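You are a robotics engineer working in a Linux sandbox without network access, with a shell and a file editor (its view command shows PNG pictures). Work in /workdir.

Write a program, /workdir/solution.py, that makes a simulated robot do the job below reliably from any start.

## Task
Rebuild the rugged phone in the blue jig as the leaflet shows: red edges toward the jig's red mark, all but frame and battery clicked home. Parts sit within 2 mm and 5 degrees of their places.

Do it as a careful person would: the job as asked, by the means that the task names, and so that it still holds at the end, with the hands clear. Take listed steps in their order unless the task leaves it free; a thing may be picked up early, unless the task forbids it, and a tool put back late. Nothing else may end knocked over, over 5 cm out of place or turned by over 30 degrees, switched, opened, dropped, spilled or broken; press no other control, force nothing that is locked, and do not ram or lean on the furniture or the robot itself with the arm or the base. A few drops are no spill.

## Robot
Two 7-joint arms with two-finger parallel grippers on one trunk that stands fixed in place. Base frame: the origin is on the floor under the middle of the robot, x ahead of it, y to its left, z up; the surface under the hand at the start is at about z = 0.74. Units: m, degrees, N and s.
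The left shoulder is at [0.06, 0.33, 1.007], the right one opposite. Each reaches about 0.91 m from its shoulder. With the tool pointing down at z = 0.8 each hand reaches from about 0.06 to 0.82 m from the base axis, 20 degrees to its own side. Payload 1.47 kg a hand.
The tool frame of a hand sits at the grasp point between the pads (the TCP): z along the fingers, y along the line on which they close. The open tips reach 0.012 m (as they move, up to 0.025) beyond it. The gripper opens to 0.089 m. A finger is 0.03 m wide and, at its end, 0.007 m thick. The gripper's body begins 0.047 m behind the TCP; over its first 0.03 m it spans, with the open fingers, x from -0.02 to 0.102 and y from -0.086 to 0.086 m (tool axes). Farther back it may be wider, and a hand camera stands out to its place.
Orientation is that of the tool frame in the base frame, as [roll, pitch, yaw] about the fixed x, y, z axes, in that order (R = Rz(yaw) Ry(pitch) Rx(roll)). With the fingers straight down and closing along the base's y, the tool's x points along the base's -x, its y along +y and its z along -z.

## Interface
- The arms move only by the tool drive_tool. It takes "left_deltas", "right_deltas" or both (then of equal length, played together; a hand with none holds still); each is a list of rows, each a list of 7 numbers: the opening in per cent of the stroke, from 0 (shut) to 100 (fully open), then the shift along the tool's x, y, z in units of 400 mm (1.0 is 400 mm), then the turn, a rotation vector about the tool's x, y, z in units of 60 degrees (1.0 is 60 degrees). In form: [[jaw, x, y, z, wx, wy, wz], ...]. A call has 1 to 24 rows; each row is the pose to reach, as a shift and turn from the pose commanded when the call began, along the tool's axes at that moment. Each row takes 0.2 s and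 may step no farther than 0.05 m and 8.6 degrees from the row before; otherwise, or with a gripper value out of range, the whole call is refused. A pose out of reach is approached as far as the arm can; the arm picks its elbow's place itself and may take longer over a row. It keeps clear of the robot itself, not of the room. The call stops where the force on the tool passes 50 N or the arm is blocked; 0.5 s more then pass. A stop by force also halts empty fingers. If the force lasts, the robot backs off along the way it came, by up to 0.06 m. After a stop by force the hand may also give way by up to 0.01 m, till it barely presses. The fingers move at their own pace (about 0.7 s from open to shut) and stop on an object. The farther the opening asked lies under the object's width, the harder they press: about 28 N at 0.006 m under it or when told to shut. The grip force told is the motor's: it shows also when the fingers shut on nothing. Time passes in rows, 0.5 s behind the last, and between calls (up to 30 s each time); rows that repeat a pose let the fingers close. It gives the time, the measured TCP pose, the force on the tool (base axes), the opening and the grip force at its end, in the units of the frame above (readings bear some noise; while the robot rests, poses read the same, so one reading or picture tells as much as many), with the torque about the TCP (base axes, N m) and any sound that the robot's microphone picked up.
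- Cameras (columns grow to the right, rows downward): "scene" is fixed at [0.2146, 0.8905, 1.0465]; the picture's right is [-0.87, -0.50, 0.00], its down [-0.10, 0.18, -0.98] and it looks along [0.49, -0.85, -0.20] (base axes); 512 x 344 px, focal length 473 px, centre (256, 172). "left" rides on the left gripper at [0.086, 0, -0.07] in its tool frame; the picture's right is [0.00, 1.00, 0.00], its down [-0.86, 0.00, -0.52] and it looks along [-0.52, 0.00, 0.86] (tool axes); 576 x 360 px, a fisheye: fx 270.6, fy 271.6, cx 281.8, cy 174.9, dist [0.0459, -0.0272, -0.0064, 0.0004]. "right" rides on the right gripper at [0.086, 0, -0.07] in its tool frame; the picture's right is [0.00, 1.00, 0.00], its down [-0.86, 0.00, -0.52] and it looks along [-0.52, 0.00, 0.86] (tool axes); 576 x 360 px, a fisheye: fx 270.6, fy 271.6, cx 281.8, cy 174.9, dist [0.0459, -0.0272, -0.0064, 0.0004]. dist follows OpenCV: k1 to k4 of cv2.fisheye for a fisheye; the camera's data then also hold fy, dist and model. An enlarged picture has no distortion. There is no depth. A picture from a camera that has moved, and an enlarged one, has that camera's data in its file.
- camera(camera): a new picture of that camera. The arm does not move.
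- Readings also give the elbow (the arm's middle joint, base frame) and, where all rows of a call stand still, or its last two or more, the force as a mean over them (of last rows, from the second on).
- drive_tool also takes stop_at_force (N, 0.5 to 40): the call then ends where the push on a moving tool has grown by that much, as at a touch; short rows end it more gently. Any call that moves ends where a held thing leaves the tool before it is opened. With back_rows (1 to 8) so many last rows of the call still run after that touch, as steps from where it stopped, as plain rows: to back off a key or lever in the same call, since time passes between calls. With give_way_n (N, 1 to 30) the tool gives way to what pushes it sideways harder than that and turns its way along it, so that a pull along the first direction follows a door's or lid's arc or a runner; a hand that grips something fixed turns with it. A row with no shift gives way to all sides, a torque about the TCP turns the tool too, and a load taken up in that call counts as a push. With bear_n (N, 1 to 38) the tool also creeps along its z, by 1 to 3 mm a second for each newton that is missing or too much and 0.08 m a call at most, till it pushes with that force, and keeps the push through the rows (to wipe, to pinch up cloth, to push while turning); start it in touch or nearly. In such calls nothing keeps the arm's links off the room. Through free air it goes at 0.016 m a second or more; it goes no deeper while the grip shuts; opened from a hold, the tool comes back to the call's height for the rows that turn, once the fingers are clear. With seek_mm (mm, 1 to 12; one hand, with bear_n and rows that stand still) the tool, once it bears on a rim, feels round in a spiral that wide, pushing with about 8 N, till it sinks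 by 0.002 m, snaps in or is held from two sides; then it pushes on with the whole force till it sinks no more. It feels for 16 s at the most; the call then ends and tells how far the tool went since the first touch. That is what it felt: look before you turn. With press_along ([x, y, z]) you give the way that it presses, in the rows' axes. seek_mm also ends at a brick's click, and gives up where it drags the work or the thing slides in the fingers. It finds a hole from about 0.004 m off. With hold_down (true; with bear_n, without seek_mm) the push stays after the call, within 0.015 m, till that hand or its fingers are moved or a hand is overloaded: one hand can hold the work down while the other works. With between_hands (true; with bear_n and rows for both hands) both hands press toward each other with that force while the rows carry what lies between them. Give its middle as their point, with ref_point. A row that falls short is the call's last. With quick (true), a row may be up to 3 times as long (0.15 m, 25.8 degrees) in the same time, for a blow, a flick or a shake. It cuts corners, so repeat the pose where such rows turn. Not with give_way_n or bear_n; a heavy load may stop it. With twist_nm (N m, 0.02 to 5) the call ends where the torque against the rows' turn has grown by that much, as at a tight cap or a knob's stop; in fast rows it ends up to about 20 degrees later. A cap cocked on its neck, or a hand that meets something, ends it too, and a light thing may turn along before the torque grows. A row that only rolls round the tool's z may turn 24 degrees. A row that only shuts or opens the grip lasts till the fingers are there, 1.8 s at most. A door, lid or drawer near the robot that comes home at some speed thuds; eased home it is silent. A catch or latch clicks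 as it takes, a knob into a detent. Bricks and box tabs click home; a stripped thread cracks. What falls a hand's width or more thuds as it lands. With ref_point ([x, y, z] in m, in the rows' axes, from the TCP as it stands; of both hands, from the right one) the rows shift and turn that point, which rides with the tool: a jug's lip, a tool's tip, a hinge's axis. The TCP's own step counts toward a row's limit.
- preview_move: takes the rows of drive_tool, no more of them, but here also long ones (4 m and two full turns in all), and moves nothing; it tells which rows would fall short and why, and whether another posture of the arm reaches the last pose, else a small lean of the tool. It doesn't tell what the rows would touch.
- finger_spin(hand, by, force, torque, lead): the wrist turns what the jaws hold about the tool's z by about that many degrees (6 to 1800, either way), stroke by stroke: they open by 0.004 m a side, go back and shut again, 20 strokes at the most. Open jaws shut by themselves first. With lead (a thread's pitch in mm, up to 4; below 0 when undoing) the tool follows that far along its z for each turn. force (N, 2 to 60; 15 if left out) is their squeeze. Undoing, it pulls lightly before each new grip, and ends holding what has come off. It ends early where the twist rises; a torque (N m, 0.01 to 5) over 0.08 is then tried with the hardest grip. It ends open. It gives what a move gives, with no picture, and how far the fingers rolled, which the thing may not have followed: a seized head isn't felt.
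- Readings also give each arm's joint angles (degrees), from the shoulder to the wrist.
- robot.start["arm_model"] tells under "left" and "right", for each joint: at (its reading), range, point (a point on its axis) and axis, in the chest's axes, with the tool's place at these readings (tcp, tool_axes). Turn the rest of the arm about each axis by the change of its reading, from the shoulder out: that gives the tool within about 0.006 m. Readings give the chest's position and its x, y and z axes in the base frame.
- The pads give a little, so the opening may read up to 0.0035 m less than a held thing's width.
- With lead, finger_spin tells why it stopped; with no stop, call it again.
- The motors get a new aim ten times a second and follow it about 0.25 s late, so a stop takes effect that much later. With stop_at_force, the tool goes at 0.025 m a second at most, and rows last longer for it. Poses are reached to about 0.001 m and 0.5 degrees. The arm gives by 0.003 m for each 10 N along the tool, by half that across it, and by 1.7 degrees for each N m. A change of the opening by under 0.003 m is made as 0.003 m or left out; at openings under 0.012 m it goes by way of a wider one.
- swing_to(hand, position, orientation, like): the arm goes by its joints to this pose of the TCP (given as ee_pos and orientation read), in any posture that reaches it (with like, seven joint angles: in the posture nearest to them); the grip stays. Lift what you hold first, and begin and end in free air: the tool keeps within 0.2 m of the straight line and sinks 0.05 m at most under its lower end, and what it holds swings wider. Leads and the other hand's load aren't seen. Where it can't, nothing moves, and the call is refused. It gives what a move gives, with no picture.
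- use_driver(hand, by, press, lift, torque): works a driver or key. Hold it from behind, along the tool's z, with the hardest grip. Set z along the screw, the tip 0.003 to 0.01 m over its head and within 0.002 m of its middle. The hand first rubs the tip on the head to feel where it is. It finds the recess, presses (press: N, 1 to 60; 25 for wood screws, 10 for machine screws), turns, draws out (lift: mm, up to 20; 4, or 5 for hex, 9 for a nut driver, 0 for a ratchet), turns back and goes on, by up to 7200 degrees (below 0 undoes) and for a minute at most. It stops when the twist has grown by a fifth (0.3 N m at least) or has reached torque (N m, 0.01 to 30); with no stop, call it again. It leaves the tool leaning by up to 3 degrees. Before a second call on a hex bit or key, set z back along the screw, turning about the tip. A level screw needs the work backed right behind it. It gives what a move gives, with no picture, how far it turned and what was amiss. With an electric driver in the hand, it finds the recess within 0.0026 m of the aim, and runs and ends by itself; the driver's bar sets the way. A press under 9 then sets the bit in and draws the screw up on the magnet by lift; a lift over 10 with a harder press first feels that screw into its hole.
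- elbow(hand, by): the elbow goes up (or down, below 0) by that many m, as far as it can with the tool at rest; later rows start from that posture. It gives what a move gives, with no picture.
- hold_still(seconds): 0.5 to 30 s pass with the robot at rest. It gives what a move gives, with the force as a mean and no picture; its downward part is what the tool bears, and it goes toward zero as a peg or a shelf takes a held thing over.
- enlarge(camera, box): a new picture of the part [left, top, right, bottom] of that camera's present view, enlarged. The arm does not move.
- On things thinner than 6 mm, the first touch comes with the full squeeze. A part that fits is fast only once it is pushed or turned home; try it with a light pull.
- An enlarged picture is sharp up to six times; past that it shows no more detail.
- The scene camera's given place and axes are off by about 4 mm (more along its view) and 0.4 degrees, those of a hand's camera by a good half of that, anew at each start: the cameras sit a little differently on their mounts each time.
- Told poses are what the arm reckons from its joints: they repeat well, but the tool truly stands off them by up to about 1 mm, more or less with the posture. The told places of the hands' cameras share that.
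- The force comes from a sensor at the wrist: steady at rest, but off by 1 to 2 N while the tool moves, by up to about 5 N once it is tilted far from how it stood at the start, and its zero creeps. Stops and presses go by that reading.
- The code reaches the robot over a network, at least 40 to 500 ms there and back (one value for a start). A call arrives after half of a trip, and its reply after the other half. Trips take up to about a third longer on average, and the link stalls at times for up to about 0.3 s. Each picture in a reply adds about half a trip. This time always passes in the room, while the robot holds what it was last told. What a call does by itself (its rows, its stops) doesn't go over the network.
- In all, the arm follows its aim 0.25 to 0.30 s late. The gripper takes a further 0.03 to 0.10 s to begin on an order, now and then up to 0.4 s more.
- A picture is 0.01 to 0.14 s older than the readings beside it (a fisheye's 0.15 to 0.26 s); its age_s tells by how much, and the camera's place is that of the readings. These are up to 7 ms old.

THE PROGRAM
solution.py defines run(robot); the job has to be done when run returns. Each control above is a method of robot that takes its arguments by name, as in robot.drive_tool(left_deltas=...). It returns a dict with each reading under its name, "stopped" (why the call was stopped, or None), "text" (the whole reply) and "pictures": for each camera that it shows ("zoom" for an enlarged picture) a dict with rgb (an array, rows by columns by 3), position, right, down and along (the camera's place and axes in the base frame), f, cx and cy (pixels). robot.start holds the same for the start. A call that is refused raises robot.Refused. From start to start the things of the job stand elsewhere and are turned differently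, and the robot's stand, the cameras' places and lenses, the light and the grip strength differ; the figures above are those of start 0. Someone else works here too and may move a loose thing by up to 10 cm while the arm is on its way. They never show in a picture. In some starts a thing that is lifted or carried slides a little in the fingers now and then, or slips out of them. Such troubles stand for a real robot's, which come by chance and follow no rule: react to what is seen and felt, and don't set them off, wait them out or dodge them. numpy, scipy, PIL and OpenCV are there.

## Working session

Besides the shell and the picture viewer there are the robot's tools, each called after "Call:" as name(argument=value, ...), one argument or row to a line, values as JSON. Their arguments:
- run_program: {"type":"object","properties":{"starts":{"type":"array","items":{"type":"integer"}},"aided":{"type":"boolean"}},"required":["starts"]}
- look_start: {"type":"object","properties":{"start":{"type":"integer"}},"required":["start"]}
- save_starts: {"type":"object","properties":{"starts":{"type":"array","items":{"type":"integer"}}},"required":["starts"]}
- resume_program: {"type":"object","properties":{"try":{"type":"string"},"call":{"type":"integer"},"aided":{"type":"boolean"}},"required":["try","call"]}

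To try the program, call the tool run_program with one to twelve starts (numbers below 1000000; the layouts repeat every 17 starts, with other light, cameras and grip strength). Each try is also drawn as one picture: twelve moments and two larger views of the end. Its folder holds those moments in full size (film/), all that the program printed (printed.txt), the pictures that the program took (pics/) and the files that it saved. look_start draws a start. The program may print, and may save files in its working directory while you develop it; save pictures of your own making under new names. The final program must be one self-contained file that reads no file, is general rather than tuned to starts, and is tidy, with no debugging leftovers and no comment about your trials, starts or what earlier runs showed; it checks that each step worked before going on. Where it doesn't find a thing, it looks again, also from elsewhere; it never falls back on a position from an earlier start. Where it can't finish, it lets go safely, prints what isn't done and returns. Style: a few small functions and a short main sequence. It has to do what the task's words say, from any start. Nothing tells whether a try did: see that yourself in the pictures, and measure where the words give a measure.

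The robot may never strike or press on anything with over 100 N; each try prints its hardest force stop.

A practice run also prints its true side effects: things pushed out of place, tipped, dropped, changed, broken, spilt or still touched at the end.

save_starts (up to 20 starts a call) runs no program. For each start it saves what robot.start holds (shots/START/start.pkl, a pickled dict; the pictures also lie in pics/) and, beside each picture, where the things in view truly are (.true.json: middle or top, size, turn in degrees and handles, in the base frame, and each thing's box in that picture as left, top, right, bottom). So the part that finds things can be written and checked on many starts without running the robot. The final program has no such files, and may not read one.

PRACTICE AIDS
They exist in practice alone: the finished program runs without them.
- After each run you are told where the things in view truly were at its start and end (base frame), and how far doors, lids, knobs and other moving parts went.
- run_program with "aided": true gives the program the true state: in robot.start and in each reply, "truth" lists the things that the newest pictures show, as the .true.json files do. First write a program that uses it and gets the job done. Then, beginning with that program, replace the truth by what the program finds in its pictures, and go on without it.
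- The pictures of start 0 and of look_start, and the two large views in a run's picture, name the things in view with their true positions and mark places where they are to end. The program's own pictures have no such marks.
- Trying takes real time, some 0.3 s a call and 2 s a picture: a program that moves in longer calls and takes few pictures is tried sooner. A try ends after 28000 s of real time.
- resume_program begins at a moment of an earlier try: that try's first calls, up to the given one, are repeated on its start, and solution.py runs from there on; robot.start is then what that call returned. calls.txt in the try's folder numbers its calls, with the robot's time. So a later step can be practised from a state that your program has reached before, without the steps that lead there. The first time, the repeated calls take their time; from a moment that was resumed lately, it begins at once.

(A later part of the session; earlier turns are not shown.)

Call:
run_program(
  starts=[49,50,52,53,54,55,56,57,59,60,61,62],
)

```text
start 49: the program ran to its end; ended at 1444 s after 684 calls; force stops 0; side effects: none; picture: runs/055_start49/film.png
truly, at the start (base frame, m): screen frame middle [0.689, 0.233, 0.744], turned 91.0 degrees; thick battery middle [0.755, 0.07, 0.755], turned -90.0 degrees; logic board middle [0.58, 0.07, 0.753], turned -90.0 degrees; charging board middle [0.665, 0.07, 0.753], turned -90.0 degrees; main camera middle [0.516, 0.474, 0.754], turned -98.0 degrees; wide camera middle [0.508, 0.423, 0.754], turned -98.0 degrees; earpiece middle [0.571, 0.466, 0.754], turned -98.0 degrees; large shield middle [0.564, 0.415, 0.753], turned -98.0 degrees; small shield middle [0.627, 0.459, 0.753], turned -98.0 degrees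; loudspeaker middle [0.619, 0.407, 0.754], turned -98.0 degrees; back shell middle [0.775, 0.258, 0.747], turned -85.0 degrees; lens cover middle [0.675, 0.399, 0.753], turned -98.0 degrees; card hatch middle [0.73, 0.391, 0.753], turned -98.0 degrees; screw pot middle [0.556, 0.547, 0.752], turned -90.0 degrees; pot lid middle [0.525, 0.6, 0.744], turned -90.0 degrees; stage clip middle [0.374, -0.12, 0.759], turned 180.0 degrees
truly, at the end (base frame, m): screen frame middle [0.575, 0.26, 0.756], turned -90.0 degrees; thick battery middle [0.576, 0.25, 0.762], turned -90.0 degrees; logic board middle [0.575, 0.304, 0.761], turned -90.0 degrees; charging board middle [0.575, 0.205, 0.761], turned -90.0 degrees; main camera middle [0.589, 0.317, 0.765], turned -90.0 degrees; wide camera middle [0.573, 0.317, 0.765], turned -90.0 degrees; large shield middle [0.586, 0.292, 0.764], turned -90.0 degrees; small shield middle [0.56, 0.292, 0.764], turned -90.0 degrees; loudspeaker middle [0.586, 0.205, 0.765], turned -91.0 degrees; back shell middle [0.575, 0.26, 0.765], turned -90.0 degrees; lens cover middle [0.581, 0.317, 0.774], turned -90.0 degrees; finger sensor middle [0.575, 0.286, 0.774], turned -90.0 degrees; card hatch middle [0.575, 0.214, 0.774], turned -90.0 degrees; eyepiece middle [0.39, -0.284, 0.765], turned -90.0 degrees; pillar cap middle [0.305, -0.27, 0.748], turned -90.0 degrees; eyepiece middle [0.39, -0.224, 0.765], turned -90.0 degrees

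start 50: the program ran to its end; ended at 1105 s after 636 calls; force stops 0; side effects: none; picture: runs/055_start50/film.png
truly, at the start (base frame, m): screen frame middle [0.388, 0.239, 0.744], turned 96.0 degrees; thick battery middle [0.631, 0.07, 0.755], turned -90.0 degrees; logic board middle [0.456, 0.069, 0.753], turned -90.0 degrees; charging board middle [0.541, 0.069, 0.753], turned -90.0 degrees; main camera middle [0.503, 0.469, 0.754], turned -92.0 degrees; wide camera middle [0.502, 0.417, 0.754], turned -92.0 degrees; earpiece middle [0.559, 0.467, 0.754], turned -92.0 degrees; large shield middle [0.558, 0.415, 0.753], turned -92.0 degrees; small shield middle [0.615, 0.465, 0.753], turned -92.0 degrees; loudspeaker middle [0.614, 0.413, 0.754], turned -92.0 degrees; vibration motor middle [0.671, 0.464, 0.754], turned -92.0 degrees; back shell middle [0.691, 0.222, 0.747], turned -5.0 degrees; lens cover middle [0.67, 0.412, 0.753], turned -92.0 degrees; finger sensor middle [0.727, 0.462, 0.753], turned -92.0 degrees; card hatch middle [0.726, 0.41, 0.753], turned -92.0 degrees; microscope head middle [0.564, -0.035, 0.8], turned -90.0 degrees
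truly, at the end (base frame, m): screen frame middle [0.525, 0.26, 0.756], turned -90.0 degrees; thick battery middle [0.525, 0.25, 0.762], turned -90.0 degrees; logic board middle [0.525, 0.304, 0.761], turned -90.0 degrees; charging board middle [0.525, 0.205, 0.761], turned -90.0 degrees; main camera middle [0.539, 0.317, 0.765], turned -90.0 degrees; wide camera middle [0.522, 0.317, 0.765], turned -90.0 degrees; earpiece middle [0.508, 0.317, 0.765], turned -90.0 degrees; large shield middle [0.536, 0.292, 0.764], turned -90.0 degrees; small shield middle [0.51, 0.292, 0.764], turned -90.0 degrees; loudspeaker middle [0.536, 0.205, 0.765], turned -90.0 degrees; back shell middle [0.525, 0.26, 0.765], turned -90.0 degrees; lens cover middle [0.531, 0.317, 0.774], turned -90.0 degrees; finger sensor middle [0.525, 0.286, 0.774], turned -92.0 degrees; card hatch middle [0.525, 0.214, 0.774], turned -90.0 degrees; eyepiece middle [0.34, -0.284, 0.765], turned -90.0 degrees; eyepiece middle [0.34, -0.224, 0.765], turned -90.0 degrees

start 52: the program ran to its end; ended at 1317 s after 735 calls; force stops 0; side effects: none; picture: runs/055_start52/film.png
truly, at the start (base frame, m): screen frame middle [0.433, 0.227, 0.744], turned 110.0 degrees; thick battery middle [0.749, 0.031, 0.755], turned -89.0 degrees; logic board middle [0.574, 0.03, 0.753], turned -89.0 degrees; charging board middle [0.659, 0.03, 0.753], turned -89.0 degrees; main camera middle [0.552, 0.416, 0.754], turned -88.0 degrees; wide camera middle [0.554, 0.365, 0.754], turned -88.0 degrees; earpiece middle [0.608, 0.419, 0.754], turned -88.0 degrees; large shield middle [0.61, 0.367, 0.753], turned -88.0 degrees; small shield middle [0.664, 0.421, 0.753], turned -88.0 degrees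; loudspeaker middle [0.666, 0.369, 0.754], turned -88.0 degrees; back shell middle [0.709, 0.196, 0.747], turned -119.0 degrees; lens cover middle [0.721, 0.371, 0.753], turned -88.0 degrees; finger sensor middle [0.775, 0.425, 0.753], turned -88.0 degrees; card hatch middle [0.777, 0.373, 0.753], turned -88.0 degrees; microscope head middle [0.614, -0.085, 0.8], turned -90.0 degrees; pot lid middle [0.525, 0.55, 0.744], turned -90.0 degrees
truly, at the end (base frame, m): screen frame middle [0.575, 0.21, 0.756], turned -90.0 degrees; thick battery middle [0.575, 0.2, 0.762], turned -90.0 degrees; logic board middle [0.575, 0.254, 0.761], turned -90.0 degrees; charging board middle [0.575, 0.155, 0.761], turned -90.0 degrees; main camera middle [0.589, 0.267, 0.765], turned -89.0 degrees; wide camera middle [0.572, 0.267, 0.765], turned -90.0 degrees; earpiece middle [0.558, 0.267, 0.765], turned -90.0 degrees; large shield middle [0.586, 0.242, 0.764], turned -90.0 degrees; small shield middle [0.56, 0.242, 0.764], turned -90.0 degrees; loudspeaker middle [0.586, 0.155, 0.765], turned -90.0 degrees; back shell middle [0.575, 0.21, 0.765], turned -90.0 degrees; lens cover middle [0.581, 0.267, 0.774], turned -90.0 degrees; finger sensor middle [0.575, 0.236, 0.774], turned -92.0 degrees; card hatch middle [0.575, 0.164, 0.774], turned -90.0 degrees; eyepiece middle [0.39, -0.274, 0.765], turned -90.0 degrees; eyepiece middle [0.39, -0.334, 0.765], turned -90.0 degrees
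card hatch: the hand was stopped on its way

start 53: the program ran to its end; ended at 1033 s after 484 calls; force stops 0; side effects: none; picture: runs/055_start53/film.png
truly, at the start (base frame, m): screen frame middle [0.687, 0.177, 0.744], turned 100.0 degrees; thick battery middle [0.75, 0.031, 0.755], turned -89.0 degrees; logic board middle [0.575, 0.028, 0.753], turned -89.0 degrees; charging board middle [0.66, 0.029, 0.753], turned -89.0 degrees; main camera middle [0.493, 0.412, 0.754], turned -96.0 degrees; wide camera middle [0.487, 0.36, 0.754], turned -96.0 degrees; earpiece middle [0.549, 0.406, 0.754], turned -96.0 degrees; large shield middle [0.543, 0.354, 0.753], turned -96.0 degrees; small shield middle [0.604, 0.4, 0.753], turned -96.0 degrees; loudspeaker middle [0.599, 0.348, 0.754], turned -96.0 degrees; back shell middle [0.786, 0.195, 0.747], turned -82.0 degrees; lens cover middle [0.654, 0.342, 0.753], turned -96.0 degrees; finger sensor middle [0.716, 0.388, 0.753], turned -96.0 degrees; card hatch middle [0.71, 0.336, 0.753], turned -96.0 degrees; screw pot middle [0.556, 0.497, 0.752], turned -90.0 degrees; pot lid middle [0.525, 0.55, 0.744], turned -90.0 degrees
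truly, at the end (base frame, m): screen frame middle [0.575, 0.21, 0.756], turned -90.0 degrees; thick battery middle [0.75, 0.031, 0.755], turned -89.0 degrees; logic board middle [0.575, 0.028, 0.753], turned -89.0 degrees; charging board middle [0.66, 0.029, 0.753], turned -89.0 degrees; main camera middle [0.493, 0.412, 0.754], turned -96.0 degrees; wide camera middle [0.487, 0.36, 0.754], turned -96.0 degrees; earpiece middle [0.549, 0.406, 0.754], turned -96.0 degrees; large shield middle [0.543, 0.354, 0.753], turned -96.0 degrees; small shield middle [0.604, 0.4, 0.753], turned -96.0 degrees; loudspeaker middle [0.599, 0.348, 0.754], turned -96.0 degrees; back shell middle [0.786, 0.195, 0.747], turned -82.0 degrees; lens cover middle [0.654, 0.342, 0.753], turned -96.0 degrees; card hatch middle [0.71, 0.336, 0.753], turned -96.0 degrees; eyepiece middle [0.39, -0.274, 0.765], turned -90.0 degrees; eyepiece middle [0.39, -0.334, 0.765], turned -90.0 degrees; pillar cap middle [0.305, -0.32, 0.748], turned -90.0 degrees
screen frame: it does not lie loose where it was seen
screen frame: it lies beside its seat
screen frame: it did not go home
screen frame: it does not lie loose where it was seen
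screen frame: it was not gripped
screen frame: it does not lie loose where it was seen
screen frame: it lies beside its seat
screen frame: it does not lie loose where it was seen
screen frame: the fingers met something
screen frame: it does not lie loose where it was seen
screen frame: the fingers met something
screen frame: it does not lie loose where it was seen
screen frame: the fingers met something
screen frame: it does not lie loose where it was seen
Stopped: no way was found to deal with the screen frame. Not fitted: screen frame, logic board, charging board, wide camera, earpiece, main camera, large shield, small shield, vibration motor, loudspeaker, thick battery, back shell, lens cover, finger sensor, card hatch.

start 54: the program ran to its end; ended at 1229 s after 633 calls; force stops 0; side effects: none; picture: runs/055_start54/film.png
truly, at the start (base frame, m): screen frame middle [0.628, 0.201, 0.744], turned -92.0 degrees; thick battery middle [0.692, 0.048, 0.755], turned -83.0 degrees; logic board middle [0.518, 0.028, 0.753], turned -83.0 degrees; charging board middle [0.603, 0.038, 0.753], turned -83.0 degrees; main camera middle [0.484, 0.419, 0.754], turned -96.0 degrees; wide camera middle [0.479, 0.368, 0.754], turned -96.0 degrees; earpiece middle [0.54, 0.413, 0.754], turned -96.0 degrees; large shield middle [0.535, 0.362, 0.753], turned -96.0 degrees; small shield middle [0.596, 0.408, 0.753], turned -96.0 degrees; loudspeaker middle [0.59, 0.356, 0.754], turned -96.0 degrees; vibration motor middle [0.651, 0.402, 0.754], turned -96.0 degrees; back shell middle [0.721, 0.193, 0.747], turned -81.0 degrees; lens cover middle [0.646, 0.35, 0.753], turned -96.0 degrees; finger sensor middle [0.707, 0.396, 0.753], turned -96.0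 degrees; card hatch middle [0.702, 0.344, 0.753], turned -96.0 degrees; microscope head middle [0.564, -0.085, 0.8], turned -90.0 degrees
truly, at the end (base frame, m): screen frame middle [0.525, 0.21, 0.756], turned -90.0 degrees; thick battery middle [0.526, 0.199, 0.762], turned -90.0 degrees; logic board middle [0.525, 0.254, 0.761], turned -90.0 degrees; charging board middle [0.525, 0.155, 0.761], turned -90.0 degrees; main camera middle [0.539, 0.267, 0.765], turned -90.0 degrees; large shield middle [0.536, 0.242, 0.764], turned -90.0 degrees; small shield middle [0.51, 0.242, 0.764], turned -90.0 degrees; loudspeaker middle [0.536, 0.155, 0.765], turned -90.0 degrees; back shell middle [0.525, 0.21, 0.765], turned -90.0 degrees; lens cover middle [0.531, 0.267, 0.774], turned -90.0 degrees; finger sensor middle [0.525, 0.236, 0.774], turned -92.0 degrees; card hatch middle [0.525, 0.164, 0.774], turned -90.0 degrees; eyepiece middle [0.34, -0.274, 0.765], turned -90.0 degrees; eyepiece middle [0.34, -0.334, 0.765], turned -90.0 degrees; stage clip middle [0.324, -0.216, 0.759], turned -180.0 degrees; pillar cap middle [0.255, -0.32, 0.748], turned -90.0 degrees

start 55: the program ran to its end; ended at 1106 s after 636 calls; force stops 0; side effects: none; picture: runs/055_start55/film.png
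truly, at the start (base frame, m): screen frame middle [0.644, 0.23, 0.744], turned -94.0 degrees; thick battery middle [0.682, 0.026, 0.755], turned -94.0 degrees; logic board middle [0.508, 0.038, 0.753], turned -94.0 degrees; charging board middle [0.593, 0.032, 0.753], turned -94.0 degrees; main camera middle [0.439, 0.416, 0.754], turned -91.0 degrees; wide camera middle [0.438, 0.364, 0.754], turned -91.0 degrees; earpiece middle [0.495, 0.415, 0.754], turned -91.0 degrees; large shield middle [0.494, 0.363, 0.753], turned -91.0 degrees; small shield middle [0.551, 0.414, 0.753], turned -91.0 degrees; loudspeaker middle [0.55, 0.362, 0.754], turned -91.0 degrees; back shell middle [0.737, 0.209, 0.747], turned -86.0 degrees; lens cover middle [0.606, 0.361, 0.753], turned -91.0 degrees; card hatch middle [0.662, 0.36, 0.753], turned -91.0 degrees; screw pot middle [0.506, 0.497, 0.752], turned -90.0 degrees; pot lid middle [0.475, 0.55, 0.744], turned -90.0 degrees; pot lid middle [0.536, 0.55, 0.744], turned -90.0 degrees
truly, at the end (base frame, m): screen frame middle [0.526, 0.21, 0.756], turned -90.0 degrees; thick battery middle [0.526, 0.2, 0.762], turned -90.0 degrees; logic board middle [0.526, 0.254, 0.761], turned -90.0 degrees; charging board middle [0.526, 0.155, 0.761], turned -90.0 degrees; main camera middle [0.54, 0.267, 0.765], turned -90.0 degrees; wide camera middle [0.523, 0.267, 0.765], turned -90.0 degrees; earpiece middle [0.509, 0.267, 0.765], turned -90.0 degrees; large shield middle [0.537, 0.242, 0.764], turned -90.0 degrees; small shield middle [0.511, 0.242, 0.764], turned -90.0 degrees; loudspeaker middle [0.537, 0.155, 0.765], turned -90.0 degrees; back shell middle [0.526, 0.21, 0.765], turned -90.0 degrees; lens cover middle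 [0.532, 0.267, 0.774], turned -90.0 degrees; finger sensor middle [0.526, 0.236, 0.774], turned -91.0 degrees; card hatch middle [0.525, 0.164, 0.774], turned -90.0 degrees; eyepiece middle [0.34, -0.274, 0.765], turned -90.0 degrees; eyepiece middle [0.34, -0.334, 0.765], turned -90.0 degrees
thick battery: the hand was stopped on its way

start 56: the program ran to its end; ended at 1530 s after 755 calls; force stops 0; side effects: none; picture: runs/055_start56/film.png
truly, at the start (base frame, m): screen frame middle [0.692, 0.264, 0.744], turned -91.0 degrees; thick battery middle [0.725, 0.08, 0.755], turned -93.0 degrees; logic board middle [0.551, 0.089, 0.753], turned -93.0 degrees; charging board middle [0.635, 0.085, 0.753], turned -93.0 degrees; main camera middle [0.536, 0.48, 0.754], turned -94.0 degrees; wide camera middle [0.533, 0.428, 0.754], turned -94.0 degrees; earpiece middle [0.592, 0.476, 0.754], turned -94.0 degrees; large shield middle [0.589, 0.424, 0.753], turned -94.0 degrees; small shield middle [0.648, 0.473, 0.753], turned -94.0 degrees; loudspeaker middle [0.645, 0.421, 0.754], turned -94.0 degrees; vibration motor middle [0.704, 0.469, 0.754], turned -94.0 degrees; back shell middle [0.78, 0.26, 0.747], turned -90.0 degrees; lens cover middle [0.701, 0.417, 0.753], turned -94.0 degrees; finger sensor middle [0.76, 0.466, 0.753], turned -94.0 degrees; card hatch middle [0.757, 0.414, 0.753], turned -94.0 degrees; microscope head middle [0.614, -0.035, 0.8], turned -90.0 degrees
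truly, at the end (base frame, m): screen frame middle [0.575, 0.26, 0.756], turned -90.0 degrees; thick battery middle [0.575, 0.25, 0.762], turned -90.0 degrees; logic board middle [0.575, 0.304, 0.761], turned -90.0 degrees; charging board middle [0.575, 0.205, 0.761], turned -90.0 degrees; main camera middle [0.589, 0.317, 0.765], turned -90.0 degrees; wide camera middle [0.573, 0.317, 0.765], turned -90.0 degrees; large shield middle [0.586, 0.292, 0.764], turned -90.0 degrees; small shield middle [0.56, 0.292, 0.764], turned -91.0 degrees; loudspeaker middle [0.586, 0.205, 0.765], turned -91.0 degrees; back shell middle [0.575, 0.26, 0.765], turned -90.0 degrees; lens cover middle [0.581, 0.317, 0.774], turned -90.0 degrees; finger sensor middle [0.575, 0.286, 0.774], turned -108.0 degrees; card hatch middle [0.575, 0.214, 0.774], turned -90.0 degrees; eyepiece middle [0.39, -0.284, 0.765], turned -90.0 degrees; pillar cap middle [0.305, -0.27, 0.748], turned -90.0 degrees; eyepiece middle [0.39, -0.224, 0.765], turned -90.0 degrees
finger sensor: its top was not felt

start 57: the program ran to its end; ended at 1093 s after 463 calls; force stops 0; side effects: none; picture: runs/055_start57/film.png
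truly, at the start (base frame, m): screen frame middle [0.418, 0.213, 0.744], turned 59.0 degrees; thick battery middle [0.671, 0.028, 0.755], turned -89.0 degrees; logic board middle [0.496, 0.025, 0.753], turned -89.0 degrees; charging board middle [0.581, 0.026, 0.753], turned -89.0 degrees; main camera middle [0.487, 0.429, 0.754], turned -91.0 degrees; wide camera middle [0.487, 0.377, 0.754], turned -91.0 degrees; earpiece middle [0.543, 0.428, 0.754], turned -91.0 degrees; large shield middle [0.543, 0.376, 0.753], turned -91.0 degrees; small shield middle [0.599, 0.428, 0.753], turned -91.0 degrees; loudspeaker middle [0.599, 0.376, 0.754], turned -91.0 degrees; vibration motor middle [0.655, 0.427, 0.754], turned -91.0 degrees; back shell middle [0.712, 0.249, 0.747], turned -95.0 degrees; lens cover middle [0.655, 0.375, 0.753], turned -91.0 degrees; finger sensor middle [0.711, 0.426, 0.753], turned -91.0 degrees; card hatch middle [0.711, 0.374, 0.753], turned -91.0 degrees; screw pot middle [0.506, 0.497, 0.752], turned -90.0 degrees
truly, at the end (base frame, m): screen frame middle [0.388, 0.168, 0.744], turned -91.0 degrees; thick battery middle [0.671, 0.028, 0.755], turned -89.0 degrees; logic board middle [0.496, 0.025, 0.753], turned -89.0 degrees; charging board middle [0.581, 0.026, 0.753], turned -89.0 degrees; main camera middle [0.487, 0.429, 0.754], turned -91.0 degrees; wide camera middle [0.487, 0.377, 0.754], turned -91.0 degrees; earpiece middle [0.543, 0.428, 0.754], turned -91.0 degrees; large shield middle [0.543, 0.376, 0.753], turned -91.0 degrees; small shield middle [0.599, 0.428, 0.753], turned -91.0 degrees; loudspeaker middle [0.599, 0.376, 0.754], turned -91.0 degrees; vibration motor middle [0.655, 0.427, 0.754], turned -91.0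 degrees; back shell middle [0.712, 0.249, 0.747], turned -95.0 degrees; lens cover middle [0.655, 0.375, 0.753], turned -91.0 degrees; finger sensor middle [0.711, 0.426, 0.753], turned -91.0 degrees; card hatch middle [0.711, 0.374, 0.753], turned -91.0 degrees; eyepiece middle [0.34, -0.274, 0.765], turned -90.0 degrees
screen frame: it does not lie loose where it was seen
screen frame: it does not lie loose where it was seen
screen frame: it does not lie loose where it was seen
screen frame: it does not lie loose where it was seen
screen frame: it was not gripped
screen frame: it does not lie loose where it was seen
screen frame: it was not gripped
screen frame: it does not lie loose where it was seen
screen frame: it does not lie loose where it was seen
screen frame: it does not lie loose where it was seen
screen frame: it does not lie loose where it was seen
screen frame: it does not lie loose where it was seen
screen frame: it was not gripped
screen frame: it does not lie loose where it was seen
Stopped: no way was found to deal with the screen frame. Not fitted: screen frame, logic board, charging board, wide camera, earpiece, main camera, large shield, small shield, vibration motor, loudspeaker, thick battery, back shell, lens cover, finger sensor, card hatch.

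start 59: the program ran to its end; ended at 1650 s after 804 calls; force stops 0; side effects: none; picture: runs/055_start59/film.png
truly, at the start (base frame, m): screen frame middle [0.694, 0.241, 0.744], turned -80.0 degrees; thick battery middle [0.772, 0.087, 0.755], turned -86.0 degrees; logic board middle [0.597, 0.074, 0.753], turned -86.0 degrees; charging board middle [0.682, 0.08, 0.753], turned -86.0 degrees; main camera middle [0.562, 0.483, 0.754], turned -92.0 degrees; wide camera middle [0.56, 0.431, 0.754], turned -92.0 degrees; earpiece middle [0.618, 0.482, 0.754], turned -92.0 degrees; large shield middle [0.616, 0.43, 0.753], turned -92.0 degrees; small shield middle [0.674, 0.48, 0.753], turned -92.0 degrees; loudspeaker middle [0.672, 0.428, 0.754], turned -92.0 degrees; back shell middle [0.796, 0.277, 0.747], turned -96.0 degrees; lens cover middle [0.728, 0.426, 0.753], turned -92.0 degrees; finger sensor middle [0.786, 0.477, 0.753], turned -92.0 degrees; card hatch middle [0.784, 0.425, 0.753], turned -92.0 degrees; screw pot middle [0.556, 0.547, 0.752], turned -90.0 degrees; pot lid middle [0.525, 0.6, 0.744], turned -90.0 degrees
truly, at the end (base frame, m): screen frame middle [0.575, 0.26, 0.756], turned -90.0 degrees; thick battery middle [0.576, 0.25, 0.762], turned -90.0 degrees; logic board middle [0.575, 0.304, 0.761], turned -90.0 degrees; charging board middle [0.575, 0.205, 0.761], turned -90.0 degrees; main camera middle [0.589, 0.317, 0.765], turned -90.0 degrees; wide camera middle [0.573, 0.317, 0.765], turned -90.0 degrees; earpiece middle [0.558, 0.317, 0.765], turned -90.0 degrees; large shield middle [0.586, 0.292, 0.764], turned -90.0 degrees; small shield middle [0.56, 0.292, 0.764], turned -90.0 degrees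; loudspeaker middle [0.586, 0.205, 0.765], turned -90.0 degrees; back shell middle [0.575, 0.26, 0.765], turned -90.0 degrees; lens cover middle [0.581, 0.317, 0.774], turned -90.0 degrees; finger sensor middle [0.575, 0.286, 0.774], turned -93.0 degrees; card hatch middle [0.575, 0.214, 0.774], turned -90.0 degrees; eyepiece middle [0.39, -0.284, 0.765], turned -90.0 degrees; pillar cap middle [0.305, -0.27, 0.748], turned -90.0 degrees
thick battery: its top was not felt

start 60: the program ran to its end; ended at 1358 s after 730 calls; force stops 0; side effects: none; picture: runs/055_start60/film.png
truly, at the start (base frame, m): screen frame middle [0.44, 0.231, 0.744], turned -57.0 degrees; thick battery middle [0.755, 0.07, 0.755], turned -90.0 degrees; logic board middle [0.58, 0.07, 0.753], turned -90.0 degrees; charging board middle [0.665, 0.07, 0.753], turned -90.0 degrees; main camera middle [0.563, 0.469, 0.754], turned -87.0 degrees; wide camera middle [0.566, 0.417, 0.754], turned -87.0 degrees; earpiece middle [0.619, 0.471, 0.754], turned -87.0 degrees; large shield middle [0.622, 0.419, 0.753], turned -87.0 degrees; small shield middle [0.675, 0.474, 0.753], turned -87.0 degrees; loudspeaker middle [0.678, 0.422, 0.754], turned -87.0 degrees; back shell middle [0.709, 0.222, 0.747], turned -28.0 degrees; lens cover middle [0.734, 0.425, 0.753], turned -87.0 degrees; card hatch middle [0.789, 0.428, 0.753], turned -87.0 degrees; microscope head middle [0.614, -0.035, 0.8], turned -90.0 degrees; stage clip middle [0.374, -0.12, 0.759], turned 180.0 degrees; stage clip middle [0.374, -0.166, 0.759], turned 180.0 degrees
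truly, at the end (base frame, m): screen frame middle [0.575, 0.26, 0.756], turned -90.0 degrees; thick battery middle [0.575, 0.249, 0.762], turned -90.0 degrees; logic board middle [0.575, 0.304, 0.761], turned -90.0 degrees; charging board middle [0.575, 0.205, 0.761], turned -90.0 degrees; main camera middle [0.589, 0.317, 0.765], turned -89.0 degrees; large shield middle [0.586, 0.292, 0.764], turned -90.0 degrees; loudspeaker middle [0.586, 0.205, 0.765], turned -90.0 degrees; back shell middle [0.575, 0.26, 0.765], turned -90.0 degrees; lens cover middle [0.581, 0.317, 0.774], turned -90.0 degrees; finger sensor middle [0.575, 0.286, 0.774], turned -90.0 degrees; card hatch middle [0.575, 0.214, 0.774], turned -90.0 degrees; eyepiece middle [0.39, -0.284, 0.765], turned -90.0 degrees; pillar cap middle [0.305, -0.27, 0.748], turned -90.0 degrees; eyepiece middle [0.39, -0.224, 0.765], turned -90.0 degrees; stop collar middle [0.305, -0.205, 0.747], turned -90.0 degrees; stage clip middle [0.374, -0.166, 0.759], turned 180.0 degrees

start 61: the program ran to its end; ended at 1554 s after 691 calls; force stops 0; side effects: none; picture: runs/055_start61/film.png
truly, at the start (base frame, m): screen frame middle [0.689, 0.241, 0.744], turned -85.0 degrees; thick battery middle [0.708, 0.097, 0.755], turned -91.0 degrees; logic board middle [0.533, 0.1, 0.753], turned -91.0 degrees; charging board middle [0.618, 0.098, 0.753], turned -91.0 degrees; main camera middle [0.561, 0.487, 0.754], turned -90.0 degrees; wide camera middle [0.561, 0.435, 0.754], turned -90.0 degrees; large shield middle [0.617, 0.435, 0.753], turned -90.0 degrees; small shield middle [0.673, 0.487, 0.753], turned -90.0 degrees; loudspeaker middle [0.673, 0.435, 0.754], turned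 -90.0 degrees; back shell middle [0.778, 0.296, 0.747], turned 91.0 degrees; lens cover middle [0.729, 0.436, 0.753], turned -90.0 degrees; finger sensor middle [0.785, 0.488, 0.753], turned -90.0 degrees; card hatch middle [0.785, 0.436, 0.753], turned -90.0 degrees; stage clip middle [0.374, -0.12, 0.759], turned 180.0 degrees; screw pot middle [0.556, 0.547, 0.752], turned -90.0 degrees; microscope head middle [0.614, -0.035, 0.8], turned -90.0 degrees
truly, at the end (base frame, m): screen frame middle [0.575, 0.26, 0.756], turned -90.0 degrees; logic board middle [0.575, 0.304, 0.761], turned -90.0 degrees; charging board middle [0.575, 0.205, 0.761], turned -90.0 degrees; main camera middle [0.589, 0.317, 0.765], turned -90.0 degrees; wide camera middle [0.573, 0.317, 0.765], turned -89.0 degrees; large shield middle [0.587, 0.292, 0.764], turned -90.0 degrees; small shield middle [0.561, 0.292, 0.764], turned -90.0 degrees; loudspeaker middle [0.586, 0.205, 0.765], turned -90.0 degrees; back shell middle [0.575, 0.26, 0.765], turned -90.0 degrees; lens cover middle [0.581, 0.317, 0.774], turned -90.0 degrees; finger sensor middle [0.575, 0.286, 0.774], turned -88.0 degrees; card hatch middle [0.576, 0.214, 0.774], turned -90.0 degrees; eyepiece middle [0.39, -0.284, 0.765], turned -90.0 degrees; pillar cap middle [0.305, -0.27, 0.748], turned -90.0 degrees; eyepiece middle [0.39, -0.224, 0.765], turned -90.0 degrees; stop collar middle [0.305, -0.205, 0.747], turned -90.0 degrees

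start 62: the program ran to its end; ended at 1497 s after 703 calls; force stops 0; side effects: none; picture: runs/055_start62/film.png
truly, at the start (base frame, m): screen frame middle [0.675, 0.263, 0.744], turned -90.0 degrees; thick battery middle [0.679, 0.126, 0.755], turned -91.0 degrees; logic board middle [0.505, 0.129, 0.753], turned -91.0 degrees; charging board middle [0.59, 0.128, 0.753], turned -91.0 degrees; main camera middle [0.565, 0.532, 0.754], turned -94.0 degrees; wide camera middle [0.562, 0.481, 0.754], turned -94.0 degrees; earpiece middle [0.621, 0.528, 0.754], turned -94.0 degrees; large shield middle [0.617, 0.477, 0.753], turned -94.0 degrees; small shield middle [0.677, 0.524, 0.753], turned -94.0 degrees; loudspeaker middle [0.673, 0.473, 0.754], turned -94.0 degrees; back shell middle [0.762, 0.291, 0.747], turned -95.0 degrees; lens cover middle [0.729, 0.468, 0.753], turned -94.0 degrees; finger sensor middle [0.789, 0.516, 0.753], turned -94.0 degrees; card hatch middle [0.785, 0.464, 0.753], turned -94.0 degrees; microscope head middle [0.614, 0.015, 0.8], turned -90.0 degrees; stage clip middle [0.374, -0.07, 0.759], turned 180.0 degrees
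truly, at the end (base frame, m): screen frame middle [0.575, 0.31, 0.756], turned -90.0 degrees; thick battery middle [0.576, 0.299, 0.762], turned -90.0 degrees; logic board middle [0.576, 0.354, 0.761], turned -90.0 degrees; charging board middle [0.575, 0.255, 0.761], turned -90.0 degrees; main camera middle [0.59, 0.367, 0.765], turned -90.0 degrees; large shield middle [0.586, 0.342, 0.764], turned -90.0 degrees; small shield middle [0.56, 0.342, 0.764], turned -90.0 degrees; loudspeaker middle [0.586, 0.255, 0.765], turned -91.0 degrees; back shell middle [0.575, 0.31, 0.765], turned -90.0 degrees; lens cover middle [0.582, 0.367, 0.774], turned -90.0 degrees; finger sensor middle [0.575, 0.336, 0.774], turned -89.0 degrees; card hatch middle [0.575, 0.264, 0.774], turned -90.0 degrees; eyepiece middle [0.39, -0.234, 0.765], turned -90.0 degrees; pillar cap middle [0.305, -0.22, 0.748], turned -90.0 degrees; eyepiece middle [0.39, -0.174, 0.765], turned -90.0 degrees; stop collar middle [0.305, -0.155, 0.747], turned -90.0 degrees
logic board: the hand was stopped on its way
```

```bash
cd /workdir; ls runs | tail -15; cat runs/055_start53/printed.txt | head -60; echo ------; cat runs/055_start57/printed.txt | head -60; ls runs/055_start53/pics | head -50
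```

```text
054_start7
054_start8
054_start9
055_start49
055_start50
055_start52
055_start53
055_start54
055_start55
055_start56
055_start57
055_start59
055_start60
055_start61
055_start62
screen frame: it does not lie loose where it was seen
screen frame: it lies beside its seat
screen frame: it did not go home
screen frame: it does not lie loose where it was seen
screen frame: it was not gripped
screen frame: it does not lie loose where it was seen
screen frame: it lies beside its seat
screen frame: it does not lie loose where it was seen
screen frame: the fingers met something
screen frame: it does not lie loose where it was seen
screen frame: the fingers met something
screen frame: it does not lie loose where it was seen
screen frame: the fingers met something
screen frame: it does not lie loose where it was seen
Stopped: no way was found to deal with the screen frame. Not fitted: screen frame, logic board, charging board, wide camera, earpiece, main camera, large shield, small shield, vibration motor, loudspeaker, thick battery, back shell, lens cover, finger sensor, card hatch.
------
screen frame: it does not lie loose where it was seen
screen frame: it does not lie loose where it was seen
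screen frame: it does not lie loose where it was seen
screen frame: it does not lie loose where it was seen
screen frame: it was not gripped
screen frame: it does not lie loose where it was seen
screen frame: it was not gripped
screen frame: it does not lie loose where it was seen
screen frame: it does not lie loose where it was seen
screen frame: it does not lie loose where it was seen
screen frame: it does not lie loose where it was seen
screen frame: it does not lie loose where it was seen
screen frame: it was not gripped
screen frame: it does not lie loose where it was seen
Stopped: no way was found to deal with the screen frame. Not fitted: screen frame, logic board, charging board, wide camera, earpiece, main camera, large shield, small shield, vibration motor, loudspeaker, thick battery, back shell, lens cover, finger sensor, card hatch.
000_left.json
000_left.png
000_right.json
000_right.png
000_scene.json
000_scene.png
001_right.json
001_right.png
003_left.json
003_left.png
009_zoom.json
009_zoom.png
011_zoom.json
011_zoom.png
014_zoom.json
014_zoom.png
016_zoom.json
016_zoom.png
018_zoom.json
018_zoom.png
021_zoom.json
021_zoom.png
023_zoom.json
023_zoom.png
025_zoom.json
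025_zoom.png
028_zoom.json
028_zoom.png
030_zoom.json
030_zoom.png
032_zoom.json
032_zoom.png
035_zoom.json
035_zoom.png
037_zoom.json
037_zoom.png
039_zoom.json
039_zoom.png
042_zoom.json
042_zoom.png
044_zoom.json
044_zoom.png
047_zoom.json
047_zoom.png
050_zoom.json
050_zoom.png
052_zoom.json
052_zoom.png
054_zoom.json
054_zoom.png
```

```bash
cd /workdir; cat dev/src/e_find.py
```

```text
# ---------------------------------------------------------------- finding

SURVEY = [(x, y) for i, x in enumerate((330, 500, 670, 840)) for y in (505, 340, 175, 10)[::(-1) ** i]]
WORK_DEPTH = 272.0  # from the jig to just before the leaflet
ASIDE = 55.0  # of the two pictures that tell heights
LEVEL = [pose()]
TILTS = LEVEL + [pose(-UP * tilt / 6.5, 0, tilt * np.cos(way), tilt * np.sin(way))
                 for tilt in (12, 24) for way in np.radians(range(0, 360, 720 // tilt))]


def shows_red(view, part, at):
    """Whether there is a red edge where a part at this pose has its own."""
    strip = np.mgrid[0.36:0.55:24j, -0.25:0.25:9j, 1:2].T[0] * part.size
    colour = np.log(view.sample(view.pixels(apply(at, strip))) + 1)
    return (colour[..., 0] - colour[..., 1]).mean(0).max() > 0.2


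def recognise(view, white, part, guess, reach):
    """The best matches of a part at any turn, by its edges, its colours and the plain ground around it."""
    resolution = np.clip(part.radius / 45, 0.33, 1.2) * (1.6 if reach > 50 else 1)
    step = np.degrees(2 * resolution / part.radius)

    def penalty(plan):
        own = plan.off_colour(part.tint, white, 0, 0.4 * min(part.size[:2]))
        ring = part.radius + 3, part.radius + 9
        ground = 0.1 * np.clip(plan.off_colour((-3, -2, 3), white, *ring) - 0.7, 0, 1) + 0.4 * plan.clutter(*ring)
        return 0.3 * np.clip(own - 0.7, 0, 1.5) + ground * (part.radius < 25)

    def red_end_first(score, at):
        ends = [end for end in (at, at @ pose(yaw=180)) if shows_red(view, part, end)]
        return (score, ends[0]) if ends else (score - 0.12, at)

    turns = np.arange(-part.period / 2, part.period / 2, step)
    matches = search(view, part.shape, guess, reach, turns, resolution, penalty=penalty, keep=3)
    return [red_end_first(*match) for match in matches] if part.period == 360 else matches


def measure(view, shape, guess, reach, swing, doubt, others=(), tilts=(), enough=(0.4, 0.62)):
    """The exact pose of a shape within this reach and swing of a guess, or near one of these tilts.

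    None unless enough of its edges fit: a least share, and a least sum of that share and the search's score.
    """
    radius = np.linalg.norm(shape.edges[:, :2], axis=1).max()
    resolution = np.clip(radius / 150, 0.25, 0.4)
    turns = np.linspace(-swing, swing, 2 * int(np.radians(swing) * radius / resolution / 2) + 1) if swing > 1 else [0]

    def match(guess, doubt, reaches):
        score, start = search(view, shape, guess, reach, turns, resolution, others, lambda plan: 0.003 * plan.squares())[0]
        at, share, _ = fit([view], shape, start, doubt, others, reaches)
        return share, score, at

    share, score, at = match(guess, doubt, (6, 4, 3, 2, 2))
    if share < 0.85 and tilts:
        askew = max((match(guess @ tilt, (3, 3, 2.5, 2, 4, 4), (12, 9, 6, 4, 3, 2)) for tilt in tilts), key=first)
        if askew[0] > share + 0.12:
            share, score, at = askew
    return at if share > enough[0] and share + score > enough[1] else None


def obstacles(views, white, part):
    """Points on the edges round a part, in its axes, from two pictures taken from either side of it."""
    cell, steps = 0.4, np.arange(-12, 15)
    seen = [recognise(view, white, part, part.at, 3.5)[0][1] for view in views]
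    plans = [Plan(view, at[:3, 3] + UP * part.size[2], int((part.radius + 27) / cell), cell) for view, at in zip(views, seen)]
    one, other = (plan.image - cv2.GaussianBlur(plan.image, (0, 0), 3) for plan in plans)
    unlike = np.array([cv2.blur(abs(one - np.roll(other, step, (0, 1))).sum(2), (5, 5)) for step in steps])
    sure = (np.linalg.norm(plans[0].edges, axis=2) > 0.5) & (unlike.min(0) < 0.6 * np.median(unlike, axis=0))
    to_part = inv(pose(seen[0][:3, 3], angles(part.at)[0]))
    eye, points = apply(to_part, views[0].camera[:3, 3]), apply(to_part, plans[0].points[sure])
    own = hidden(eye, 2 * points - eye, solid(0, 0, part.size[0] + 4, part.size[1] + 4, -2, part.size[2]).boxes)
    return (points + (eye - points) * steps[unlike.argmin(0)[sure], None] * cell / (2 * ASIDE))[~own]


class Bench:
    """The working hand and what it knows of the table."""

    def __init__(self, robot):
        Hand(robot, "right").move(pose((300, -300, 1060), 180))
        self.hand = Hand(robot, "left")
        self.hand.park()
        self.jig = Part("jig", JIG, (176, 83, 0), (-8, -29, 26), 360)
        self.built = JIG
        self.views, self.white, self.heights, self.offsets = {}, None, {}, cycle((0, 45, -45))
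        self.spot = pose()  # where a part was set aside and has room
        self.decoys = []    # the parts' stands and the jig's lugs, which look like tumbled parts
        self.misled = []    # where the present part was taken to lie, in vain

    def overhead(self, place, radius, aside=0.0):
        """A picture from as nearly straight above a place as the arm gets, or from this far aside along x and y."""
        low, high = np.add((350, 0), abs(aside)), np.subtract((620, 600), abs(aside))
        self.hand.travel(pose((*np.clip((place[0] + radius / 2 - 38, place[1]), low, high) + aside, 990), 0, 31), OPEN)
        return self.hand.look(place, radius)

    def survey(self):
        """Pictures of the whole table, each time from other places."""
        self.views = {(x, y): self.overhead((x, y, TABLE + 10), 110) for x, y in np.add(SURVEY, next(self.offsets))}
        self.white = np.median([np.median(view.image, axis=(0, 1)) for view in self.views.values()], axis=0)

    def sightings(self, view, part, guess, reach):
        """Where a picture may show a part, as (score, part or tumbled form at that pose); plain forms count for less."""
        found = [(score, replace(part, at=at)) for score, at in recognise(view, self.white, part, guess, reach)]
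        marked, top = found[0]
        for form in () if part.tried is None else tumbled(part):
            for score, at in recognise(view, self.white, form, guess, reach):
                doubts = sum(apart(at, decoy) < 6 for decoy in self.misled + 3 * self.decoys)
                if marked < 0.63 * score or apart(at, top.at) > part.radius:
                    found.append((0.8 * score - 0.08 * doubts, replace(form, at=at)))
        return found

    def likely(self, part):
        """The poses in the work area at which the survey shows something like a part, the best first."""
        height = TABLE + (12.5 if part is self.jig else 0 if part.long else 11)
        depth = np.inf if part is self.jig else self.jig.at[0, 3] + WORK_DEPTH
        matches = [(score, seen.at) for spot, view in self.views.items() if spot[0] - 90 < depth
                   for score, seen in self.sightings(view, part, pose((*spot, height), 90), 90) if seen.at[0, 3] < depth]
        matches.sort(key=first, reverse=True)
        poses = []
        for score, at in matches:
            if score > matches[0][0] - 0.15 and all(apart(at, other) > 20 for other in poses):
                poses.append(at)
        return poses[:5]

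    def take_stock(self, parts):
        """Notes where the survey shows the parts; a round one is taken to lie like the one before it."""
        for index, part in enumerate(parts):
            part.at = self.likely(part)[0]
            if part.period == ROUND:
                part.at = pose(part.at[:3, 3], angles(parts[index - 1].at)[0])
        self.decoys = [part.at for part in parts] + [self.jig.at @ pose(place) for place in JIG_LUGS]

    def inspect(self, part, guesses, reach):
        """The best sighting of a part in close looks at these guesses."""
        return max((match for at in guesses
                    for match in self.sightings(self.overhead(at[:3, 3], part.radius + reach + 5), part, at, reach)), key=first)

    def locate(self, part):
        """A part as it lies: near where it was, else where a new survey shows it."""
        score, seen = self.inspect(part, [part.at], 30 if part.tried is None else 45)
        if score < 0.53:
            self.survey()
            score, seen = max((score + 0.2, seen), self.inspect(part, self.likely(part), 30), key=first)
        if score < (0.45 if part.tried is None else 0.3):
            part.tried = part.tried or []
            raise Trouble("it was not found")
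        return seen

    def level(self):
        """Sets the jig's height by its end bar; the arm tells another height once its shoulder has flipped."""
        hand, jig = self.hand, self.jig
        if hand.flipped() not in self.heights and not hand.holds:
            bar, back = replace(jig, at=jig.at @ pose((94, 0, 0)), size=(0, 0, 5)), hand.aim
            feel_height(hand, bar, Grip(hand.lengthwise(jig.at)))
            if not self.heights or abs(bar.at[2, 3] - jig.at[2, 3]) < 3.2:
                jig.at[2, 3] = self.heights[hand.flipped()] = bar.at[2, 3]
            hand.travel(back)
        jig.at[2, 3] = self.heights.get(hand.flipped(), jig.at[2, 3])

    def ground(self, at):
        """This pose, let down on what lies under it."""
        place, boxes = apply(inv(self.jig.at), at[:3, 3])[:2], self.built.boxes
        under = ((boxes[:, 0, :2] <= place) & (place <= boxes[:, 1, :2])).all(1)
        return pose((*at[:2, 3], self.jig.at[2, 3] + boxes[under, 1, 2].max(initial=-8)), angles(at)[0])

    def free_spot(self):
        """The emptiest place on the table in front of the jig."""
        middle = np.array([self.jig.at[0, 3] - 135, self.jig.at[1, 3], TABLE])
        clutter = Plan(self.overhead(middle, 120), middle, 110, 1.0).clutter(0, 55)[55:-55, 90:-90]
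        row, column = np.unravel_index(clutter.argmin(), clutter.shape)
        return middle + [column - 20, row - 55, 0]

    def calibrate(self):
        """Finds the jig by sight and touch, and the camera's mount by looking at it from four sides."""
        hand, jig, views = self.hand, self.jig, []
        self.heights.clear()
        self.survey()
        jig.at = self.likely(jig)[0]
        jig.at = self.locate(jig).at
        for turn in (90, 0, -90, -180):
            hand.travel(shifted(jig.at, UP * 100) @ pose(yaw=turn), OPEN)
            views.append(hand.look(jig.at[:3, 3], jig.radius))
        seen = np.array([search(view, JIG, jig.at, 10, np.arange(-2, 2.1, 0.5), 0.5)[0][1] for view in views])
        jig.at = pose((*seen[:, :2, 3].mean(0), jig.at[2, 3]), np.mean([angles(at)[0] for at in seen]))
        self.level()
        rough = pose(np.mean([view.camera[:3, :3].T @ (jig.at - at)[:3, 3] for view, at in zip(views, seen)], axis=0))
        for view in views:
            view.camera = view.camera @ rough
        jig.at, share, fine = fit(views, JIG, jig.at, (2, 2, 0.05, 1, 0.02, 0.02, 2, 2, 2, 0.4, 0.4, 0.4), reaches=(8, 6, 4, 3, 3))
        if share < 0.3:
            raise Trouble("the jig could not be measured")
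        hand.mount = rough @ fine
        for view in self.views.values():
            view.camera = view.camera @ hand.mount
```

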